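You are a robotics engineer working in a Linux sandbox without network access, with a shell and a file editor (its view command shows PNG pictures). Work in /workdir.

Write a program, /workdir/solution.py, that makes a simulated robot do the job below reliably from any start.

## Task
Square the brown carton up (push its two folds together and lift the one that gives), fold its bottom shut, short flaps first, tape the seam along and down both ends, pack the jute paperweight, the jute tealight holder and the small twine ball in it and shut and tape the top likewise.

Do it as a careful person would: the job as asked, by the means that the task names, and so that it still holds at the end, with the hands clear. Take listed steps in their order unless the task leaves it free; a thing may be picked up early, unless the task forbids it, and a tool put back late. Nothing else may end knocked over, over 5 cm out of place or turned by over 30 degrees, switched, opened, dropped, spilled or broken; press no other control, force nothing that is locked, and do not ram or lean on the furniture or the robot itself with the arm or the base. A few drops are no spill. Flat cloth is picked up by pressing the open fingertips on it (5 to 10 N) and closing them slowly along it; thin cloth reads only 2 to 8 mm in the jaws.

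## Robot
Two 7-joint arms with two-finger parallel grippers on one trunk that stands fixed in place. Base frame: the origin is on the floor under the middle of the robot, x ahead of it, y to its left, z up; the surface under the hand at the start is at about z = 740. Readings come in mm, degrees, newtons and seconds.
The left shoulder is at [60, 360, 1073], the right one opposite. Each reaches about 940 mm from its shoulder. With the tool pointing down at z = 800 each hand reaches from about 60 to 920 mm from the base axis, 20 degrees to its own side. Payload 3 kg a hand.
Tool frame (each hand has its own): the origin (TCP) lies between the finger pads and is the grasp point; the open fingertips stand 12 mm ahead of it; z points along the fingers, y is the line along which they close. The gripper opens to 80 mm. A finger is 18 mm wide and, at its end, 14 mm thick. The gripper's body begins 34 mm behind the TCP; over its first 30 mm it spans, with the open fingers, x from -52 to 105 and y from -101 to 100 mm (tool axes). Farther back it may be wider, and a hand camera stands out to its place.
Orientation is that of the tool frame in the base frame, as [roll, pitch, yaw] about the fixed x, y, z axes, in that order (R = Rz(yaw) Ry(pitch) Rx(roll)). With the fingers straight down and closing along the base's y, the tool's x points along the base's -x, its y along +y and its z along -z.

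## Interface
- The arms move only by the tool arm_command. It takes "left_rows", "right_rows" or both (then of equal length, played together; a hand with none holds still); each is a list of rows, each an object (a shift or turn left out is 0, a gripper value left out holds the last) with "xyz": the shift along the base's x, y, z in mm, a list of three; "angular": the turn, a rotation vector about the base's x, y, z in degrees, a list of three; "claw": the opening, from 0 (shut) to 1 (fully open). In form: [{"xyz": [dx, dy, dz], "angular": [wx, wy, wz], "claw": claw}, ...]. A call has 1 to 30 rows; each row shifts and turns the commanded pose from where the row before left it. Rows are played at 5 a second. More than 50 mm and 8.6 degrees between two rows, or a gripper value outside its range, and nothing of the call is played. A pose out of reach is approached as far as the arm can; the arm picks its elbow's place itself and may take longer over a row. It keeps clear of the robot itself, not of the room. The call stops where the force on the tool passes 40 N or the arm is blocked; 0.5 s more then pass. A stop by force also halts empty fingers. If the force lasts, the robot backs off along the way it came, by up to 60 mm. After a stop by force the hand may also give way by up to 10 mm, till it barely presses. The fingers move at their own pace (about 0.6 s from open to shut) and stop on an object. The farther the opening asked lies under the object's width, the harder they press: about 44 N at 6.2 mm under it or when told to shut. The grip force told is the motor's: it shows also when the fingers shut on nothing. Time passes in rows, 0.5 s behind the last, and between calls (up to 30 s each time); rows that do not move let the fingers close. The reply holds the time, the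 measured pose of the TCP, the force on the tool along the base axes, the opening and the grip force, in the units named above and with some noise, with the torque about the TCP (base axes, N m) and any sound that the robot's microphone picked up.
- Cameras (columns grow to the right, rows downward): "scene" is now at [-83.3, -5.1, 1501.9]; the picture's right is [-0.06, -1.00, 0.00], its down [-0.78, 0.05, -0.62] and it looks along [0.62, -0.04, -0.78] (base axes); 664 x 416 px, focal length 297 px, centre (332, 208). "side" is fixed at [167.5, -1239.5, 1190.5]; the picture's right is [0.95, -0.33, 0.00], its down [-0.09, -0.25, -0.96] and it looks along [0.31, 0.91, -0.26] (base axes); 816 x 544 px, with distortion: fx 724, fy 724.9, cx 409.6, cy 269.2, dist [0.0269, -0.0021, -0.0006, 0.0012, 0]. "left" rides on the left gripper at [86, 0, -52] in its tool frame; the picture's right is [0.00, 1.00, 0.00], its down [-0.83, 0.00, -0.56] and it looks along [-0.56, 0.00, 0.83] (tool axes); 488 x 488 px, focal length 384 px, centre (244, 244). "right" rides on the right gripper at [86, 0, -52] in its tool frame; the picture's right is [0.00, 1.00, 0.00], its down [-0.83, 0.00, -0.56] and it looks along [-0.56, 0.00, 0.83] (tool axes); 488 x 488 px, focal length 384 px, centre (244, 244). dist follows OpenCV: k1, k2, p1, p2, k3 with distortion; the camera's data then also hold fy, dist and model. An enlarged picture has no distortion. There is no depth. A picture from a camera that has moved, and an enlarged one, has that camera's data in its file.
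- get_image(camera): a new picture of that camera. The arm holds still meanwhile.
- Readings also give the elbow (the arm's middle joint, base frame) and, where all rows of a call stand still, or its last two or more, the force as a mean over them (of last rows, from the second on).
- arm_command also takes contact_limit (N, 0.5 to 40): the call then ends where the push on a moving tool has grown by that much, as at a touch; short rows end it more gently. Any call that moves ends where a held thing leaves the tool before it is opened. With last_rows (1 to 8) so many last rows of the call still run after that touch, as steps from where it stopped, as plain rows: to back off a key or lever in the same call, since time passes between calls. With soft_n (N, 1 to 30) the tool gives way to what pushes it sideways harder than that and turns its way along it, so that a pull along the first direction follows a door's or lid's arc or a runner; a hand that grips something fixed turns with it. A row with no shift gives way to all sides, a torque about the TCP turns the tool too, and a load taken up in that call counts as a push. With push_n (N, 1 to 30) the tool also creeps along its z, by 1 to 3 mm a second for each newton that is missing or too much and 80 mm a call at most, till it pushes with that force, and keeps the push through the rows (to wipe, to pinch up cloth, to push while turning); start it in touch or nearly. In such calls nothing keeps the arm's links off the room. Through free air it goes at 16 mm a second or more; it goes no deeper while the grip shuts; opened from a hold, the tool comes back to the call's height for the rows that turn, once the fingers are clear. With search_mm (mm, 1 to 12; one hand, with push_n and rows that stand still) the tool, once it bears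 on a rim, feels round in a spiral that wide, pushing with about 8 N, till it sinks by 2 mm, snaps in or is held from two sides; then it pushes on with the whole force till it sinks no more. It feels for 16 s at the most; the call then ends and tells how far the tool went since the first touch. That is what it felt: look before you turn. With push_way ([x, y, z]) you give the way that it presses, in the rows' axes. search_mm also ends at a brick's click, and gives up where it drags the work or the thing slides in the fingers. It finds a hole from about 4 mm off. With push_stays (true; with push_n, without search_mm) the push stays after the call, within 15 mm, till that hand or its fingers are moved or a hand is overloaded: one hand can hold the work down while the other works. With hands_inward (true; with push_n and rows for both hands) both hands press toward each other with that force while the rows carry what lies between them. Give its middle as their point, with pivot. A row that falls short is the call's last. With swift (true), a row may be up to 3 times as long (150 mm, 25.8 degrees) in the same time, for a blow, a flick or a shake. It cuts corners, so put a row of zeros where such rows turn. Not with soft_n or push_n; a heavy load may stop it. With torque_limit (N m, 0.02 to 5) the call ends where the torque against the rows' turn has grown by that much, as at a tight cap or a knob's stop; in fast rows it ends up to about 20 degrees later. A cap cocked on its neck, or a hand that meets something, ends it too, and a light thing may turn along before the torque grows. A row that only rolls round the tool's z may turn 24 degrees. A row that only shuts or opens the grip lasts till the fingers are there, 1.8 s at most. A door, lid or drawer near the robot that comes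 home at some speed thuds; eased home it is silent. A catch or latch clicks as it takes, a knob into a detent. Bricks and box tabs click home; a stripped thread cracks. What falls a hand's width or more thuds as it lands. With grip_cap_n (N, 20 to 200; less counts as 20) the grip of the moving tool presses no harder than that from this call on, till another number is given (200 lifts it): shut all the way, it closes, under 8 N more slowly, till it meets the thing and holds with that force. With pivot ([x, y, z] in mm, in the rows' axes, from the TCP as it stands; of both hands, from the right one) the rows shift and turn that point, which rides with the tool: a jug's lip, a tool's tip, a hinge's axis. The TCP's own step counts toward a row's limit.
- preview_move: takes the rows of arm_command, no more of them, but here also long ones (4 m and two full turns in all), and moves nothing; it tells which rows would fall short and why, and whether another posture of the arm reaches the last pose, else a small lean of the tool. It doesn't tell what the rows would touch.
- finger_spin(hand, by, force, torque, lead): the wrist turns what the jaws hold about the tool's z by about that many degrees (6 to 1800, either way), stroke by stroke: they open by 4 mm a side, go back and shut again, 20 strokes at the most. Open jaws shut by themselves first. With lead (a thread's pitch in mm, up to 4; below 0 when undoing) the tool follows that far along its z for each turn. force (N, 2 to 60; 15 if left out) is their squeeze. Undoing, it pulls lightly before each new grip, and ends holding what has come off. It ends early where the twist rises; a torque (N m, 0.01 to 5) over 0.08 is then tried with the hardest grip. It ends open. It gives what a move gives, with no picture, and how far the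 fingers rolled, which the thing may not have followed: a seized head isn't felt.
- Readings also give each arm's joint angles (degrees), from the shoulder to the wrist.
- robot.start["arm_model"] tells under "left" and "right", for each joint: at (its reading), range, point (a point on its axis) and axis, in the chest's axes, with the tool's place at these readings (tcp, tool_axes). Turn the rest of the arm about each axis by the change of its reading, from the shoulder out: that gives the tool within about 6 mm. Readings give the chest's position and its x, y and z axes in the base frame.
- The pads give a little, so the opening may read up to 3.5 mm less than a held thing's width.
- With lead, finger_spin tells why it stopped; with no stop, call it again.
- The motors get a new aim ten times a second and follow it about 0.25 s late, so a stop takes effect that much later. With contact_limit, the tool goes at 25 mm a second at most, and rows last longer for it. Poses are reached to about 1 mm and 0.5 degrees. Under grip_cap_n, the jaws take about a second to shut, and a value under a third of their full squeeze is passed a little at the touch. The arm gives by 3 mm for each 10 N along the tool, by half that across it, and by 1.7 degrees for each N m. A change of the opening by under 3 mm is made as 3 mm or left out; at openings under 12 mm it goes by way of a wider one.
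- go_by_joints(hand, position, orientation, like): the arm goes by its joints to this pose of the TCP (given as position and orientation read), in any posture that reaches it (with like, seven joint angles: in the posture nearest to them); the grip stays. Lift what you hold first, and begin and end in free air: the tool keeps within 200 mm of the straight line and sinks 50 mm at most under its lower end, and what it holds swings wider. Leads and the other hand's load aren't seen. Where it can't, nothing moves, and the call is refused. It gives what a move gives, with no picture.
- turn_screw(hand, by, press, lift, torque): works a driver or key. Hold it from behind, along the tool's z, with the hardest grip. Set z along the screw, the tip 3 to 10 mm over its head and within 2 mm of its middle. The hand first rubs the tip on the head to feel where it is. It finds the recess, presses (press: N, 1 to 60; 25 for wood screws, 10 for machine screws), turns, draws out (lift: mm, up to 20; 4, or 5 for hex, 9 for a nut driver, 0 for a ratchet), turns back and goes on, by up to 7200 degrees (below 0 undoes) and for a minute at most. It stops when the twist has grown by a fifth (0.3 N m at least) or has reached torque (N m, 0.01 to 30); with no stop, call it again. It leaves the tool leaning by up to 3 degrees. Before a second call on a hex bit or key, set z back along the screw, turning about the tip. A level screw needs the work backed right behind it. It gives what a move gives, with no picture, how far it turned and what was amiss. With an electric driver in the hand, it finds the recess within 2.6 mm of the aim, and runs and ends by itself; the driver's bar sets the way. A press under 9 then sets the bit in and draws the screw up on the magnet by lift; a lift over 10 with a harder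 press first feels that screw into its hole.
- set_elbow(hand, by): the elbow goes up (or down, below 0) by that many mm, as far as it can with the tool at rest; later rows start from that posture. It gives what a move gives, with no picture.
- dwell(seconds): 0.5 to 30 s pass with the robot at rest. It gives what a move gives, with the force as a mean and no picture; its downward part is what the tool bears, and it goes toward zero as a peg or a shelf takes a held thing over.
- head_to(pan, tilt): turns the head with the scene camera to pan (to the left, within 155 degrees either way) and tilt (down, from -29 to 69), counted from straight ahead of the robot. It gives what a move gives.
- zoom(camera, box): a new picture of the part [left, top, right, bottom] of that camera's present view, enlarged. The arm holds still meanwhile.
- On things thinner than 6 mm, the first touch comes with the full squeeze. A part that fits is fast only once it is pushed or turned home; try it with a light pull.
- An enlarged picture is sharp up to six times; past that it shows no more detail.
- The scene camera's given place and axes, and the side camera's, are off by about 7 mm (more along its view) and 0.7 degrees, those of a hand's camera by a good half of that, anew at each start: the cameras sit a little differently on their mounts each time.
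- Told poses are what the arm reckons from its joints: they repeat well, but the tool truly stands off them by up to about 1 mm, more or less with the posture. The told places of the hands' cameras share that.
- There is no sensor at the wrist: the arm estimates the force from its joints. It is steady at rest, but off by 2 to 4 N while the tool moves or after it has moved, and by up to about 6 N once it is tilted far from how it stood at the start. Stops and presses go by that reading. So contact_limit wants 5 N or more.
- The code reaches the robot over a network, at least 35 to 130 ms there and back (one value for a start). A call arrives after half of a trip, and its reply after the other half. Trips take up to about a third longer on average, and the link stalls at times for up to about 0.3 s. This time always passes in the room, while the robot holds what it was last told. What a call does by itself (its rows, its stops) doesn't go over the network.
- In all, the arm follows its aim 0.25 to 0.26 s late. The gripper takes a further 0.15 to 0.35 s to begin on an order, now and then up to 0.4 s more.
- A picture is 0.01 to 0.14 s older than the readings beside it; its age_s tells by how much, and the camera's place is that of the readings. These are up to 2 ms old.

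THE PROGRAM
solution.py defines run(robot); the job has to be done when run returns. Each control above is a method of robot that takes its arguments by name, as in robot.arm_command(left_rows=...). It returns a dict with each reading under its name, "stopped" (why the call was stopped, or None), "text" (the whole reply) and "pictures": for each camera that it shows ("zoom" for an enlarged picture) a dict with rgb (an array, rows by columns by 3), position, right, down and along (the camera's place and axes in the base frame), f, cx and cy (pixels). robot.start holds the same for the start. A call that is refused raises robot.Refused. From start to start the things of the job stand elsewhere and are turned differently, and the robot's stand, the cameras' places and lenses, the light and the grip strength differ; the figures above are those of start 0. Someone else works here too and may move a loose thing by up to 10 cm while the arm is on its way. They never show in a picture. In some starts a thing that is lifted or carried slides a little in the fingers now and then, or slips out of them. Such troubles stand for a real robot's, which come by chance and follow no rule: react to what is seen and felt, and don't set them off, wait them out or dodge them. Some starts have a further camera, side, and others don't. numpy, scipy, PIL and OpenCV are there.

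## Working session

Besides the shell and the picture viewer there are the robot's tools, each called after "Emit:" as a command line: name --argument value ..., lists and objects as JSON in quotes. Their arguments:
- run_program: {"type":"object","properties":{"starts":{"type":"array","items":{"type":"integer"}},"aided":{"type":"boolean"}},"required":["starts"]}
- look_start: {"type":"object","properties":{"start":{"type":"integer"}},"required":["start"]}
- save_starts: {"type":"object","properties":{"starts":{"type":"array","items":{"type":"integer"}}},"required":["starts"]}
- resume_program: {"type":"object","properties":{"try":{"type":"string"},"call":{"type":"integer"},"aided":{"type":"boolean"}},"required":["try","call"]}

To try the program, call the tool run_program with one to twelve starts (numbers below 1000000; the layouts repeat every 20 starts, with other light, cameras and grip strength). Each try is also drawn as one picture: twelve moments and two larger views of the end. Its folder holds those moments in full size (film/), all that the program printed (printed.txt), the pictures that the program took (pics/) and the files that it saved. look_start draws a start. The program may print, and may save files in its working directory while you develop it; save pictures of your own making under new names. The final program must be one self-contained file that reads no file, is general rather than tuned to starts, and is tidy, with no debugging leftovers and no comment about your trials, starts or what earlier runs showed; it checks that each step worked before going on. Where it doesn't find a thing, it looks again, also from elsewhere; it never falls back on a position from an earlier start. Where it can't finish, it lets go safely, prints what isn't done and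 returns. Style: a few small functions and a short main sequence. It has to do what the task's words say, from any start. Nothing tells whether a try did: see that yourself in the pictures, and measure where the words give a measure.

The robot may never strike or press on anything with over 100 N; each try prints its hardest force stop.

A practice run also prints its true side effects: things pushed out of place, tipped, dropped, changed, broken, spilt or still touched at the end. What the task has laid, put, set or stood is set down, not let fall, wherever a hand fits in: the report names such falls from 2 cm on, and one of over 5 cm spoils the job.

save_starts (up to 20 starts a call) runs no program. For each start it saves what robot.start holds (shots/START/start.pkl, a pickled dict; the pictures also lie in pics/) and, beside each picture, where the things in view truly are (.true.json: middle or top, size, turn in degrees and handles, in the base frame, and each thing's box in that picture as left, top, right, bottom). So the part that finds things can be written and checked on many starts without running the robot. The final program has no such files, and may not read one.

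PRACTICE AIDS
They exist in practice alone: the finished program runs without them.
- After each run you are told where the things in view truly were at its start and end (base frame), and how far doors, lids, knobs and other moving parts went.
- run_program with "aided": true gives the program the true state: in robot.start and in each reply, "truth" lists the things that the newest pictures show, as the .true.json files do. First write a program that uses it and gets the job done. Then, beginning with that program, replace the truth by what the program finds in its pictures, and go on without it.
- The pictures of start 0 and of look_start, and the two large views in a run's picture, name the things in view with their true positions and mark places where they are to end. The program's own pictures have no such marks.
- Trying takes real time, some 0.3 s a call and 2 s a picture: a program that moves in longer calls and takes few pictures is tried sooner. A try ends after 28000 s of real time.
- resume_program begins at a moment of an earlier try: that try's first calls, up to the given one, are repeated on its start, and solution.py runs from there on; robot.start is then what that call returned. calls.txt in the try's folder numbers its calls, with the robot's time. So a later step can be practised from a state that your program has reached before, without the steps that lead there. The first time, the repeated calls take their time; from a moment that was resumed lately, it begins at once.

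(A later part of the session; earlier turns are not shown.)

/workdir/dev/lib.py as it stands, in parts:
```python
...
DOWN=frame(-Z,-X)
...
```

View /workdir/view/a.png

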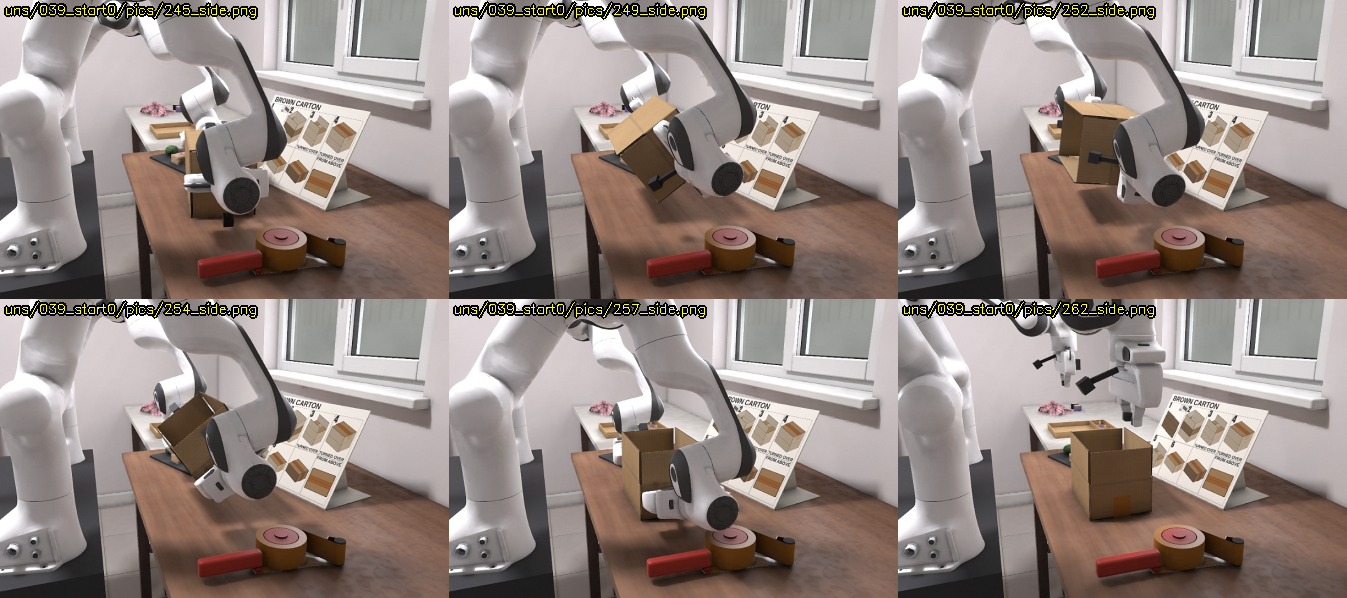

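```bash
cd /workdir
sed -e 's/ | None$//' -e 's/  */ /g' runs/010_start0/log.txt 2>/dev/null | cut -c1-150 | awk 'NR>14' | head -48; ls runs/010_start0 runs/010_start0/pics | head -30
```

```text
 bw=172 lw=8 rw=8 | ([547.0, -151.0, 742.0], -83.0, 0) | ([483.0, -567.0, 769.0], 0.0, 0)
407.46168059437656
[9] 30 t=16.7 l p[534.5 -23. 752.5] F[-2.5 29.6 7.6] w64.0 | r p[ 582.4 -445.7 774.5] F[ 2.9 -30.2 1.7] w64.0
 bw=171 lw=9 rw=9 | ([547.0, -151.0, 742.0], -83.0, 0) | ([483.0, -567.0, 769.0], 0.0, 0)
407.3867998478934
[10] 30 t=19.3 l p[532.1 -23.8 752.5] F[-0.4 11.5 2. ] w64.0 | r p[ 582.1 -444.4 802.5] F[ 0.6 -8.2 -0.5] w64.0
 bw=170 lw=10 rw=10 | ([547.0, -152.0, 749.0], -83.0, 4) | ([483.0, -567.0, 769.0], 0.0, 0)
405.5583785505974
[11] 20 t=20.4 l p[532.3 -25.9 753.5] F[ 0.8 11.7 4.2] w64.0 | r p[ 583.2 -442.9 807.1] F[ 0.7 -7.6 2. ] w64.0
 bw=159 lw=21 rw=21 | ([548.0, -155.0, 742.0], -83.0, 0) | ([483.0, -567.0, 769.0], 0.0, 0)
[12] 30 t=21.6 l p[532.4 -33.8 760.4] F[-1. 10.1 -1.7] w64.0 | r p[ 582.5 -442. 828.2] F[-0.1 -9.1 1.6] w64.0
 bw=149 lw=31 rw=31 | ([549.0, -164.0, 746.0], -83.0, 2) | ([483.0, -567.0, 769.0], 0.0, 0)
[13] 45 t=23.1 l p[533.5 -46.4 781.1] F[-0.4 6.3 -3.2] w64.0 | r p[ 581.8 -434.8 852.4] F[-0.8 -6. 2.8] w64.0
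 bw=132 lw=48 rw=48 | ([550.0, -176.0, 757.0], -83.0, 7)
[14] 60 t=24.6 l p[535.1 -61.9 811.8] F[-2.2 2.9 -3.5] w64.0 | r p[ 579.9 -425.6 866. ] F[ 0.9 -1.9 -0.6] w64.0
 bw=116 lw=64 rw=64 | ([551.0, -190.0, 773.0], -83.0, 15)
[15] 75 t=26.0 l p[535.9 -73. 831.3] F[ 0.6 1.8 -1.6] w64.0 | r p[ 577.9 -408. 885.2] F[ 0.1 -2.7 -1.2] w64.0
 bw=101 lw=79 rw=79 | ([552.0, -198.0, 784.0], -83.0, 19)
[16] 90 t=27.4 l p[538.1 -85.5 850.4] F[-0.2 2.5 -2.4] w64.0 | r p[ 575.6 -387.5 900. ] F[ 0.9 -1.1 -0.7] w64.0
 bw=86 lw=94 rw=94 | ([553.0, -207.0, 794.0], -83.0, 24)
[18] 105 t=28.8 l p[539.5 -95.3 869.3] F[ 0.1 2.7 -1.9] w64.0 | r p[ 572.4 -360.6 910.3] F[-0.7 -2.8 -0.6] w64.0
 bw=70 lw=110 rw=110 | ([554.0, -212.0, 803.0], -83.0, 31)
[19] 120 t=30.4 l p[ 540.6 -103.6 883.1] F[-1.5 5.2 -0.6] w64.0 | r p[ 569.2 -329.7 916.2] F[-0.3 -3.6 0.1] w64.0
 bw=55 lw=125 rw=125 | ([555.0, -217.0, 810.0], -83.0, 35)
[20] 135 t=31.9 l p[ 543.6 -104.8 892.5] F[-5.3 23.2 -1.7] w64.0 | r p[ 566.8 -303.3 916.9] F[ 2. -20.9 3.1] w64.0
 bw=45 lw=135 rw=135 | ([557.0, -213.0, 816.0], -83.0, 38)
[22] 120 t=33.7 l p[ 540.4 -104.1 882.2] F[-0.5 2.6 -2.2] w64.0 | r p[ 568.6 -328.9 915.8] F[-0.6 -1. 0.6] w64.0
 bw=54 lw=126 rw=126 | ([555.0, -220.0, 809.0], -83.0, 35)
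[23] 105 t=35.2 l p[539.5 -95.5 868.6] F[ 0.1 2.7 -1. ] w64.0 | r p[ 573. -360.3 910.3] F[-0.6 0.9 1.2] w64.0
 bw=72 lw=108 rw=108 | ([555.0, -219.0, 790.0], -83.0, 24)
[24] 90 t=36.6 l p[538.3 -85.6 850.8] F[-0.7 0.5 -1.2] w64.0 | r p[ 576.1 -387.6 899.7] F[-0.3 1.1 0.8] w64.0
 bw=104 lw=76 rw=76 | ([550.0, -213.0, 742.0], -83.0, 0)
[26] 75 t=38.2 l p[536.5 -72.8 831.5] F[ 1.2 -0.6 -1.1] w64.0 | r p[ 578. -407.8 885.4] F[-0.6 1.4 0.3] w64.0
 bw=105 lw=75 rw=75 | ([550.0, -213.0, 742.0], -83.0, 0)
[27] 60 t=39.6 l p[536.1 -62.3 812.5] F[ 0.4 0.6 -0.7] w64.0 | r p[ 580.2 -425.2 865.8] F[0.1 1.1 0.5] w64.0
 bw=105 lw=75 rw=75 | ([550.0, -213.0, 742.0], -83.0, 0) | ([483.0, -567.0, 769.0], 0.0, 0)
[28] 45 t=41.1 l p[534.2 -49.3 781.9] F[ 0. 0. -0.3] w64.0 | r p[ 581.2 -432.2 850.2] F[-0.5 -0.1 1.9] w64.0
 bw=105 lw=75 rw=75 | ([550.0, -213.0, 742.0], -83.0, 0) | ([483.0, -567.0, 769.0], 0.0, 0)
 bw=105 lw=75 rw=75 | ([550.0, -213.0, 742.0], -83.0, 0) | ([483.0, -567.0, 769.0], 0.0, 0)
runs/010_start0:
calls.txt
film
film.png
log.txt
pics
printed.txt
solution.py

runs/010_start0/pics:
000_left.json
000_left.png
000_right.json
000_right.png
000_scene.json
000_scene.png
000_side.json
000_side.png
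021_side.json
021_side.png
026_side.json
026_side.png
031_side.json
031_side.png
038_side.json
038_side.png
```

```bash
cd /workdir && ls && ls dev tools
```

```text
__pycache__
dev
pics
runs
shots
solution.py
start0
tools
view
dev:
e1.py
e10.py
e11.py
e12.py
e13.py
e14.py
e15.py
e16.py
e17.py
e18.py
e19.py
e2.py
e20.py
e21.py
e22.py
e23.py
e24.py
e25.py
e26.py
e27.py
e3.py
e4.py
e5.py
e6.py
e7.py
e8.py
e9.py
kin.py
lib.py
mk.sh
ops.py

tools:
caps.py
geo.py
last.sh
lay.py
lg.sh
off.py
ortho.py
sheet.py
```

```bash
cd /workdir && cat dev/lib.py dev/kin.py dev/ops.py dev/mk.sh
```

```text
import numpy as np, json, cv2
from scipy.spatial.transform import Rotation as Rot, Slerp
np.set_printoptions(precision=1, suppress=True, linewidth=200)
_print=print
def print(*a):
    with open('log.txt','a') as f: _print(*a,file=f)
A=lambda *a: np.array(a,float)
X,Y,Z=np.eye(3)
def unit(v):
    v=np.asarray(v,float); return v/np.linalg.norm(v)
def rot(axis,deg): return Rot.from_rotvec(unit(axis)*np.radians(deg)).as_matrix()
def frame(z,x):
    z=unit(z); x=np.asarray(x,float); x=unit(x-z*(x@z)); return np.column_stack([x,np.cross(z,x),z])
DOWN=frame(-Z,-X)
class Bot:
    def __init__(s,robot):
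        s.r=robot; s.last=dict(robot.start); s.truth={}; s.n=0; s.cams={}
        if 'left_position' not in s.last: s.last.update(robot.dwell(seconds=0.5))
        s.cmd={h:s.pose(h) for h in ('left','right')}
        s.note(robot.start)
    def note(s,r):
        s.last={**s.last,**r}
        if 'heard' in r.get('text',''): print('   HEARD',s.n,r['text'].split('heard:')[1][:60].split(chr(10))[0])
        s.cams.update({k:v for k,v in (r.get('pictures') or {}).items() if k!='zoom'})
        for t in r.get('truth') or []: s.truth[t['name']]=t
        return r
    def call(s,name,**k):
        s.n+=1
        return s.note(getattr(s.r,name)(**k))
    def pose(s,h):
        return np.array(s.last[h+'_position'],float), Rot.from_euler('xyz',s.last[h+'_orientation'],degrees=True).as_matrix()
    def sync(s,*hs):
        for h in hs or ('left','right'): s.cmd[h]=s.pose(h)
    def force(s,h): return np.array(s.last[h+'_force'])
    def play(s,paths,claw={},**k):
        """paths: hand -> list of (p,R[,claw]) absolute, one a row"""
        n=max(len(v) for v in paths.values())
        for i0 in range(0,n,30):
            args={}
            for h,path in paths.items():
                p0,R0=s.cmd[h]; rows=[]
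                for i in range(i0,min(n,i0+30)):
                    w=path[min(i,len(path)-1)]; p,R=w[0],w[1]
                    row={'xyz':[float(v) for v in p-p0],'angular':[float(v) for v in Rot.from_matrix(R@R0.T).as_rotvec(degrees=True)]}
                    if len(w)>2 and w[2] is not None: row['claw']=float(w[2])
                    elif h in claw: row['claw']=float(claw[h])
                    rows.append(row); p0,R0=p,R
                args[h+'_rows']=rows; s.cmd[h]=(p0,R0)
            r=s.call('arm_command',**args,**k)
            for h in paths:
                if r['stopped'] or 'push_n' in k or 'soft_n' in k or np.linalg.norm(s.pose(h)[0]-s.cmd[h][0])>3+.4*np.linalg.norm(s.force(h)):
                    if not (r['stopped'] or 'push_n' in k or 'soft_n' in k): print('   RESYNC',s.n,h,s.pose(h)[0]-s.cmd[h][0],r['text'][:200].replace('\n',' '))
                    s.cmd[h]=s.pose(h)
            if r['stopped']:
                print('   STOP',s.n,r['stopped'][:110]); return r
        return r
    def move(s,left=None,right=None,v=40,w=7,claw={},**k):
        """each: (p,R) or list of (p,R); R None keeps"""
        goals={h:(g if isinstance(g,list) else [g]) for h,g in (('left',left),('right',right)) if g is not None}
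        cur={h:s.cmd[h] for h in goals}; paths={h:[] for h in goals}
        for j in range(max(len(g) for g in goals.values())):
            seg={}; n=1
            for h,g in goals.items():
                p,R=g[min(j,len(g)-1)]; p=cur[h][0] if p is None else np.asarray(p,float); R=cur[h][1] if R is None else R
                rv=Rot.from_matrix(R@cur[h][1].T).as_rotvec()
                seg[h]=(p,R,rv); n=max(n,int(np.ceil(np.linalg.norm(p-cur[h][0])/v-1e-6)),int(np.ceil(np.degrees(np.linalg.norm(rv))/w-1e-6)))
            for h,(p,R,rv) in seg.items():
                p0,R0=cur[h]
                paths[h]+=[(p0+(p-p0)*i/n,Rot.from_rotvec(rv*i/n).as_matrix()@R0) for i in range(1,n+1)]
                cur[h]=(p,R)
        r=s.play(paths,claw,**k)
        if not r['stopped']:
            for h in goals:
                e=np.linalg.norm(s.pose(h)[0]-cur[h][0]); a=np.degrees(Rot.from_matrix(s.pose(h)[1]@cur[h][1].T).magnitude())
                if e>6+.4*np.linalg.norm(s.force(h)) or a>4: print('   SHORT',s.n,h,round(e,1),round(a,1),s.last[h+'_joint angles'])
        return r
    def go(s,h,p,R=None,**k): return s.move(**{h:(p,R)},**k)
    def rel(s,h,d,**k): return s.move(**{h:(s.cmd[h][0]+np.asarray(d,float),None)},**k)
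    def grip(s,h,c,n=1,**k): return s.call('arm_command',**{h+'_rows':[{'claw':float(c)}]*n},**k)
    def joints(s,h,p,R,like=None):
        k={} if like is None else {'like':[float(v) for v in like]}
        r=s.call('go_by_joints',hand=h,position=[float(v) for v in p],orientation=[float(v) for v in Rot.from_matrix(R).as_euler('xyz',degrees=True)],**k)
        s.cmd[h]=s.pose(h); return r
    def pic(s,c): return s.call('get_image',camera=c)['pictures'][c]
    def zoom(s,c,box): return s.call('zoom',camera=c,box=[int(v) for v in box])['pictures']['zoom']
    def show(s,tag='',hands=('left','right')):
        print(f'[{s.n}] {tag} t={s.last["t"]}',' | '.join(f'{h[0]} p{s.pose(h)[0]} F{s.force(h)} w{s.last[h+"_gripper_width"]}' for h in hands))
    def angles(s):
        T={t['name']:t for t in s.last.get('truth') or []}
        o=' '.join(''.join(w[0] for w in n.split()[2:]).replace('f','F',1 if n.split()[2]=='front' else 0)+f'={t["now"]:.0f}' for n,t in sorted(T.items()) if 'now' in t and n.startswith('brown') and abs(t['now'])>=1)
        c=T.get('brown carton'); g=T.get('red tape gun')
        print('     ',o,'|',c and (c['centre'],c['yaw'],c['tilt']),'|',g and (g['centre'],g['yaw'],g['tilt']))
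def project(cam,P):
    d=np.asarray(P,float)-cam['position']; z=d@cam['along']
    return np.stack([cam['cx']+cam['f']*(d@cam['right'])/z,cam['cy']+cam['f']*(d@cam['down'])/z],-1)
def cam_pose(eye,target,up):
    """tool pose that puts the hand camera at eye, looking at target"""
    al=unit(np.asarray(target,float)-eye); up=np.asarray(up,float); dn=-unit(up-al*(up@al)); ri=np.cross(dn,al)
    C=np.column_stack([A(0,1,0),A(-.8274,0,-.5616),A(-.5616,0,.8274)])
    R=np.column_stack([ri,dn,al])@C.T
    R=Rot.from_matrix(R).as_matrix()
    return np.asarray(eye,float)-R@A(86,0,-52),R
class Arm:
    def __init__(s,start,h):
        m=start['arm_model'][h]; s.h=h
        s.at=np.array(m['at']); s.lim=np.array(m['range'])
        c=np.array(start['chest position'])
        s.pt=np.array(m['point'])+c; s.ax=np.array([unit(a) for a in m['axis']])
        s.tcp=np.array(m['tcp'])+c; s.R0=Rot.from_matrix(np.array(m['tool_axes']).T).as_matrix()
        s.K=[np.array([[0,-a[2],a[1]],[a[2],0,-a[0]],[-a[1],a[0],0]]) for a in s.ax]
    def fk(s,q):
        R=np.eye(3); t=np.zeros(3); P=[];W=[]
        for i,a in enumerate(np.radians(q-s.at)):
            P.append(R@s.pt[i]+t); W.append(R@s.ax[i]); K=s.K[i]
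            Ri=np.eye(3)+np.sin(a)*K+(1-np.cos(a))*K@K
            t=t+R@(s.pt[i]-Ri@s.pt[i]); R=R@Ri
        return R@s.tcp+t,R@s.R0,np.array(P),np.array(W)
    def margin(s,q): return np.minimum(q-s.lim[:,0],s.lim[:,1]-q)
    def ik(s,p,R,q,iters=60,null=1.0):
        q=np.array(q,float)
        for it in range(iters):
            p0,R0,P,W=s.fk(q)
            e=np.r_[(p-p0)/300,Rot.from_matrix(R@R0.T).as_rotvec()]
            J=np.vstack([np.cross(W,p0-P).T/300,W.T])
            Ji=J.T@np.linalg.inv(J@J.T+1e-3*np.eye(6))
            g=np.exp(-(q-s.lim[:,0])/20)-np.exp(-(s.lim[:,1]-q)/20)
            dq=Ji@e+(null*0.3*(np.eye(7)-Ji@J)@g if it<iters-5 else 0)
            dq*=min(1,0.3/max(np.abs(dq).max(),1e-9))
            q=np.clip(q+np.degrees(dq),s.lim[:,0],s.lim[:,1])
            if np.abs(dq).max()<1e-4: break
        p0,R0,P,W=s.fk(q)
        return q,np.linalg.norm(p-p0)+5*np.degrees(Rot.from_matrix(R@R0.T).magnitude())
    def best(s,p,R,n=25,seed=0):
        rng=np.random.default_rng(seed); out=[]
        for k in range(n):
            q,e=s.ik(p,R,s.at if k==0 else rng.uniform(s.lim[:,0]*.7,s.lim[:,1]*.7))
            if e<1 and not any(np.abs(q-o).max()<25 for o in out): out.append(q)
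        return sorted(out,key=lambda q:-s.margin(q).min())
TABLE=740
def wallhand(U,sg,c,roll,tau):
    """fingertips' end on a wall at c; roll 0: camera up, 90: camera to the robot, 180: camera down; tau>0 leans the hand to its camera's side"""
    t=np.radians(tau); z=sg*U*np.cos(t)-Z*np.sin(t); x=Z*np.cos(t)+sg*U*np.sin(t)
    R=rot(U,roll)@frame(z,x); return c-sg*U*9*abs(np.sin(t))-R@A(0,0,12),R
def pair(U,c,half,roll,tau):
    return dict(left=wallhand(U,1,c-U*half,roll,tau),right=wallhand(U,-1,c+U*half,roll,tau))
def tips(b): return [b.pose(h)[0]+b.pose(h)[1]@A(0,0,12) for h in ('left','right')]
def seq(*ps): return {h:[p[h] for p in ps] for h in ('left','right')}
def still(b,n,**k):
    r=b.call('arm_command',left_rows=[{}]*n,right_rows=[{}]*n,**k)
    for h in b.cmd: b.cmd[h]=b.pose(h)
    return r
def flap_finger(C,U,sg,phi,r,a,lean=15,half=118.5,v=3):
    """closed fingertips on a short flap (sg -1 left, +1 right), folded by phi; hand tilted outward by a"""
    V=np.cross(Z,U); I=-sg*U; f=np.radians(phi); t=np.radians(a)
    d=I*np.sin(f)+Z*np.cos(f); m=-I*np.cos(f)+Z*np.sin(f)
    yt=I*np.cos(t)+Z*np.sin(t); zt=I*np.sin(t)-Z*np.cos(t)
    l=np.radians(lean); R=frame(zt*np.cos(l)-V*np.sin(l),-V)
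    tip=C-I*half+d*r+m*(1.5+14*abs(yt@m)+9*abs(R[:,0]@m))+V*v
    return tip-R[:,2]*12,R
def long_finger(C,U,sg,phi,r,u=30,a=25,gap=0):
    """hand sg (-1 left: near flap, +1 right: far flap), jaws across the seam, camera outward; C at the long hinges' height"""
    V=np.cross(Z,U); I=-sg*V; f=np.radians(phi); t=np.radians(a)
    d=I*np.sin(f)+Z*np.cos(f); m=-I*np.cos(f)+Z*np.sin(f)
    R=frame(-sg*U*np.sin(t)-Z*np.cos(t),sg*U)
    tip=C-I*86+d*r+m*(1.5+14*abs(I@m))+Z*9*np.sin(t)+sg*U*u+I*gap/2
    return tip-R[:,2]*12,R
def long_pinch(C,U,sg,phi,a=65,back=0,r=66,u=104):
    """hand sg (-1 left: near flap, +1 right: far flap) on the flap's outer corner, camera outward"""
    V=np.cross(Z,U); I=-sg*V; f=np.radians(phi); t=np.radians(a)
    d=I*np.sin(f)+Z*np.cos(f)
    R=frame(-sg*U*np.sin(t)-d*np.cos(t),sg*d-U)
    return C-I*86+d*r+sg*U*u-R[:,2]*back,R
def lerp(P,Q,n):
    rv=Rot.from_matrix(Q[1]@P[1].T).as_rotvec()
    return [(P[0]+(Q[0]-P[0])*s,Rot.from_rotvec(rv*s).as_matrix()@P[1]) for s in np.linspace(0,1,n+1)[1:]]

def straddle(C,U,h,gap,u=-35,a=20):
    t=np.radians(a); R=frame(U*np.sin(t)-Z*np.cos(t),-U)
    return C+U*u+Z*(h+9*np.sin(t))-R[:,2]*12,R,gap/80
def gun_grip(gamma,cam=1,xg=-184,zg=3):
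    """TCP and tool axes in the gun's frame (origin: middle of the roller)"""
    g=np.radians(gamma); return A(xg,33,zg),frame(A(np.sin(g),0,-np.cos(g)),cam*X)
def gun_pose(C,U,u,h,beta,G,v=0):
    """hand pose that puts the roller's middle at (u,h) from C, handle beta over the way of travel (-U)"""
    t=np.radians(beta); x=U*np.cos(t)-Z*np.sin(t); y=U*np.sin(t)+Z*np.cos(t)
    Rg=np.column_stack([x,y,np.cross(x,y)])
    return C+U*u+Z*h+np.cross(Z,U)*v+Rg@G[0],Rg@G[1]
def true_grip(b):
    g=b.truth['red tape gun']; p,R=b.pose('right'); y=R[:,1]
    x=unit(np.array(g['centre'])-np.array(g['handles'][0])-17*y); x=unit(x-y*(x@y)); Rg=np.column_stack([x,y,np.cross(x,y)])
    O=np.array(g['centre'])-Rg@A(-140.5,50,0); G=(Rg.T@(p-O),Rg.T@R)
    print('   grip',G[0],'gamma %.1f'%np.degrees(np.arctan2(G[1][0,2],-G[1][2,2])),'roller',O); return G
def look_at(b,cam,P,half=60):
    c=b.cams[cam]; u,v=project(c,P); return b.zoom(cam,[u-half*1.3,v-half,u+half*1.3,v+half])
def hold_pose(C,U,u,h=0,az=30,tilt=50):
    """left hand, open, from the near left: one fingertip on each long flap; h: gap over the flaps' top (C at the hinges' height)"""
    V=np.cross(Z,U); a=np.radians(az); t=np.radians(tilt); F=V*np.cos(a)+U*np.sin(a)
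    R=frame(F*np.sin(t)-Z*np.cos(t),Z)
    return C+U*u+Z*(h+1.5)+R[:,0]*9-R[:,2]*12,R
def blade_gap(beta):
    t=np.radians(beta); return max(12.5,26.2*np.sin(t)-11.2*np.cos(t))
def ends(C,U,half,h=-45,t=25):
    """both hands, open along the short walls, cameras outward"""
    t=np.radians(t); out={}
    for k,sg in (('left',-1),('right',1)):
        R=frame(-sg*U*np.sin(t)-Z*np.cos(t),sg*U); out[k]=(C+sg*U*(half+9*np.cos(t))+Z*h-R[:,2]*12,R)
    return out
def rest_pose(C,U,phi,h=0,u=-30,r=32,az=18,tilt=60):
    """left hand, shut, from the near left, on the near long flap folded by phi; h: gap over it"""
    V=np.cross(Z,U); a=np.radians(az); t=np.radians(tilt); f=np.radians(phi); F=V*np.cos(a)+U*np.sin(a)
    R=frame(F*np.sin(t)-Z*np.cos(t),Z)
    return C+U*u+V*(r*np.sin(f)-86)+Z*(r*np.cos(f)+h+1.5)+R[:,0]*9-R[:,2]*12,R
#!/bin/bash
cd /workdir; cat dev/lib.py dev/kin.py dev/ops.py "$@" > solution.py; python3 -m py_compile solution.py
```

```bash
cd /workdir && for n in 5 8 9 12 13; do echo "#### e$n"; cat dev/e$n.py; done
```

```text
#### e5
def run(robot):
    b=Bot(robot)
    c=b.truth['brown carton']; O=np.array(c['centre']); O[2]=740
    U=rot(Z,c['yaw'])@X; V=np.cross(Z,U)
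    P=lambda u,v,z: O+U*u+V*v+Z*z
    def hand(sg,u,h,a,back=0):
        a=np.radians(a); z=sg*U*np.sin(a)-Z*np.cos(a); x=sg*U*np.cos(a)+Z*np.sin(a)
        return P(u,0,h)-(12-back)*z-9*x,frame(z,-U)
    b.move(left=hand(1,-135,200,0),right=hand(-1,305,200,0),claw={'left':.8,'right':.8}); b.show()
    b.move(left=hand(1,-135,20,0),right=hand(-1,305,20,0),v=40)
    b.move(left=hand(1,-125,1,0),right=hand(-1,293,2,0),v=10)
    gap=lambda:(b.pose('left')[0]-b.pose('right')[0])@-U-18
    for f in (12,18,22,26,30,30):
        k=dict(hands_inward=True,push_n=f)
        r=b.call('arm_command',left_rows=[{}]*6,right_rows=[{'xyz':[0,0,.5]}]*6,**k); b.show(f); b.angles(); print(gap())
    r=b.call('arm_command',left_rows=[{}]*10,right_rows=[{'xyz':[0,0,3]}]*10,hands_inward=True,push_n=10); b.show(f); b.angles(); print(gap())
    for h in b.cmd: b.cmd[h]=b.pose(h)
    def state(th):
        T=[2,20,40,60,90,110,135,150]
        al=np.interp(th,T,[0,0,-5,-15,-25,-32,-38,-38]); aL=np.interp(th,T,[0,8,15,20,25,32,45,58]); aR=np.interp(th,T,[0,5,10,15,15,15,15,15])
        hinge=A(np.interp(th,T,[120,125,140,150,160,160,160,160]),3)
        e=lambda d:A(np.cos(np.radians(d)),np.sin(np.radians(d)))
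        L=hinge-240*e(al); R=hinge+170*e(al+th)
        return hand(1,L[0],L[1]+1.5,aL,3),hand(-1,R[0],R[1]+1,aR,7)
    for th in (20,30,45,60,75,90,105,120,135,120,105,90,75,60,45):
        L,R=state(th); b.move(left=L,right=R,v=8,w=4); b.show(th); b.angles()
        if th in (90,135): b.pic('side')
    b.call('dwell',seconds=20); b.angles(); b.pic('side')
#### e8
def run(robot):
    b=Bot(robot)
    O=A(550,-213,740); U=rot(Z,-83)@X; V=np.cross(Z,U); th=np.radians(75)
    e=U*np.cos(th)+Z*np.sin(th); t=np.radians(45)
    R=frame(V*np.cos(t)-e*np.sin(t),-e)
    p=O-U*118.5+Z*2+e*125-V*(133-10)
    b.move(left=(b.cmd['left'][0]-U*30+Z*200,None),right=(b.cmd['right'][0]+U*60+Z*200,None),claw={'left':.5,'right':0})
    b.move(left=(p-R[:,2]*60+Z*130,DOWN),right=(A(480,-480,1080),DOWN)); b.show(); print(b.last['left_joint angles'])
    b.go('left',p-R[:,2]*60,R); b.show(); print(b.last['left_joint angles']); b.pic('left')
    b.go('left',p,R,v=15); b.show(); b.angles(); b.pic('side')
    b.grip('left',0); b.show(); b.angles()
    piv=O+V*136; goal=A(560,-190,740); U2=-Y
    path=[]
    for s in np.linspace(0,1,19)[1:]:
        Q=rot(Z,-7*s)@rot(U,-90*s)
        if (Q@-V)[2]<0: Q=rot(Z,-7*s)@rot(U,90*s)
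        pv=piv*(1-s)+(goal-X*82+Y*22)*s+Z*4*min(1,5*s)
        path.append((pv+Q@(p-piv),Q@R))
    for i in (0,6,12):
        b.move(left=path[i:i+6],v=25); b.show(); b.angles(); print(b.last['left_joint angles']); b.pic('side')
    b.rel('left',-Z*4,v=2); b.show(); b.angles()
    b.grip('left',.4); b.angles()
    b.rel('left',-path[-1][1][:,2]*50); b.go('left',A(520,100,1150),DOWN); b.angles(); b.pic('scene')
    for t in b.last['truth']:
        if 'wall' in t['name'] or 'bottom' in t['name']: print(t['name'][13:],t.get('centre'),t.get('pivot'))
#### e9
def run(robot):
    b=Bot(robot)
    L=A(607,-70,923); Rr=A(627,-313,923); e=unit(A(689-607,-93+70,0))
    R=frame(-Z,-e)
    b.move(left=(L+Z*170,R),right=(Rr+Z*170,R),claw={'right':.5,'left':.5})
    b.move(left=(L+Z*66,R),right=(Rr+Z*66,R),v=20)
    b.call('arm_command',left_rows=[{'claw':0}],right_rows=[{'claw':0}]); b.show(); b.angles()
    U=-Y; V=X; C=A(540,-190,923); L2=C-U*118.5; R2=C+U*118.5
    b.move(left=[(L+Z*71,R),(L2+Z*71,DOWN),(L2+Z*66,DOWN)],right=[(Rr+Z*71,R),(R2+Z*71,DOWN),(R2+Z*66,DOWN)],v=15); b.call('dwell',seconds=1); b.show(); b.angles()
    b.grip('right',.4); b.go('right',R2+Z*130); b.go('right',A(480,-520,1100)); b.angles()
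    def T(): print('   torque',b.last['left_wrist_torque'],b.truth['brown carton left bottom flap']['pivot'])
    T()
    for ph in (5,10,20,30,40,50):
        Q=rot(V,ph)
        if (Q@Z)@U<0: Q=rot(V,-ph)
        b.go('left',L2+Q@Z*66,Q@DOWN,w=3); b.call('dwell',seconds=.5); b.show(ph,['left']); b.angles(); T()
    b.pic('side')
    b.grip('left',.6); b.angles(); b.rel('left',Q@Z*45+Z*20); b.go('left',L2+Z*200+U*50,DOWN,claw={'left':0}); b.angles()
    b.call('dwell',seconds=10); b.angles(); T(); b.pic('left')
#### e12
def run(robot):
    b=Bot(robot)
    U=-Y; V=X; C=A(539,-191.5,923)
    b.grip('left',.4); b.rel('left',Z*70)
    def both(u,h): return {k:(C+sg*U*(u+47)+V*22+Z*(h+12),DOWN) for k,sg in (('left',-1),('right',1))}
    b.move(**both(150,150),claw={'left':1,'right':1}); b.move(**both(145,62)); b.show(); b.angles()
    b.move(**seq(both(128,62),both(110,60),both(90,54),both(76,44)),v=8); b.show(); b.angles()
    b.move(**seq(both(68,25),both(66,0)),v=8); b.show(); b.angles(); b.pic('side')
    for hold in (0,0,10,30,30):
        b.move(**seq(both(68,-15),both(74,-32)),v=8); b.show(hold); b.angles()
        if hold: b.call('dwell',seconds=hold); b.show()
        b.move(**seq(both(66,0),both(66,45)),v=15); b.angles()
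    b.move(**both(120,170)); b.call('dwell',seconds=20); b.angles(); b.pic('scene')
#### e13
def run(robot):
    b=Bot(robot)
    U=-Y; V=X; C=A(538,-188.5,927)
    J=lambda:print(b.last['left_joint angles'],b.last['right_joint angles'])
    RA=frame(-Z*np.cos(np.radians(30))-V*.5,-V)
    hold=lambda h:(C-V*12+Z*(h+4.5)-RA[:,2]*12,RA)
    lp=lambda sg,*a,**k: long_pinch(C,U,sg,*a,**k)
    b.move(left=lp(-1,0,back=70),claw={'left':.4,'right':1})
    b.move(right=[hold(130)]); b.move(right=[hold(30),hold(-8)],v=20); b.show(); b.angles(); J()
    b.move(left=lp(-1,0),v=20); b.grip('left',0); b.show(); b.angles(); b.pic('side')
    b.move(left=[lp(-1,p) for p in range(0,46,5)]); b.show(); b.angles(); b.pic('side')
    b.move(right=[(hold(0)[0]+V*15+Z*30,None),(hold(0)[0]+V*25+Z*140,None),(C+U*200+Z*200,DOWN)]); b.show(); b.angles()
    b.move(right=lp(1,0,back=70),claw={'right':.4}); b.move(right=lp(1,0),v=20); b.grip('right',0); b.show(); b.angles()
    b.move(right=[lp(1,p) for p in range(0,46,5)]); b.show(); b.angles(); J()
    b.move(left=[lp(-1,p) for p in range(45,76,5)],right=[lp(1,p) for p in range(45,76,5)]); b.show(); b.angles(); J(); b.pic('side')
    b.call('dwell',seconds=6)
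    b.move(left=[lp(-1,p) for p in range(75,44,-5)],right=[lp(1,p) for p in range(75,44,-5)]); b.show(); b.angles()
    b.call('arm_command',left_rows=[{'claw':.2}],right_rows=[{'claw':.2}])
    b.move(left=lp(-1,45,back=50),right=lp(1,45,back=50)); b.angles()
    b.move(left=straddle(C,U,120,80)[:2],right=(A(450,-500,1100),DOWN),claw={'left':1}); b.angles()
    b.move(left=straddle(C,U,52,80)[:2],v=20)
    b.play({'left':[straddle(C,U,72*np.cos(np.radians(p))+1.5,2*(86-72*np.sin(np.radians(p)))+3) for p in (45,50,55,60,65,70,75,80,85,90,93)]}); b.show(); b.angles(); b.pic('side'); b.pic('left')
```

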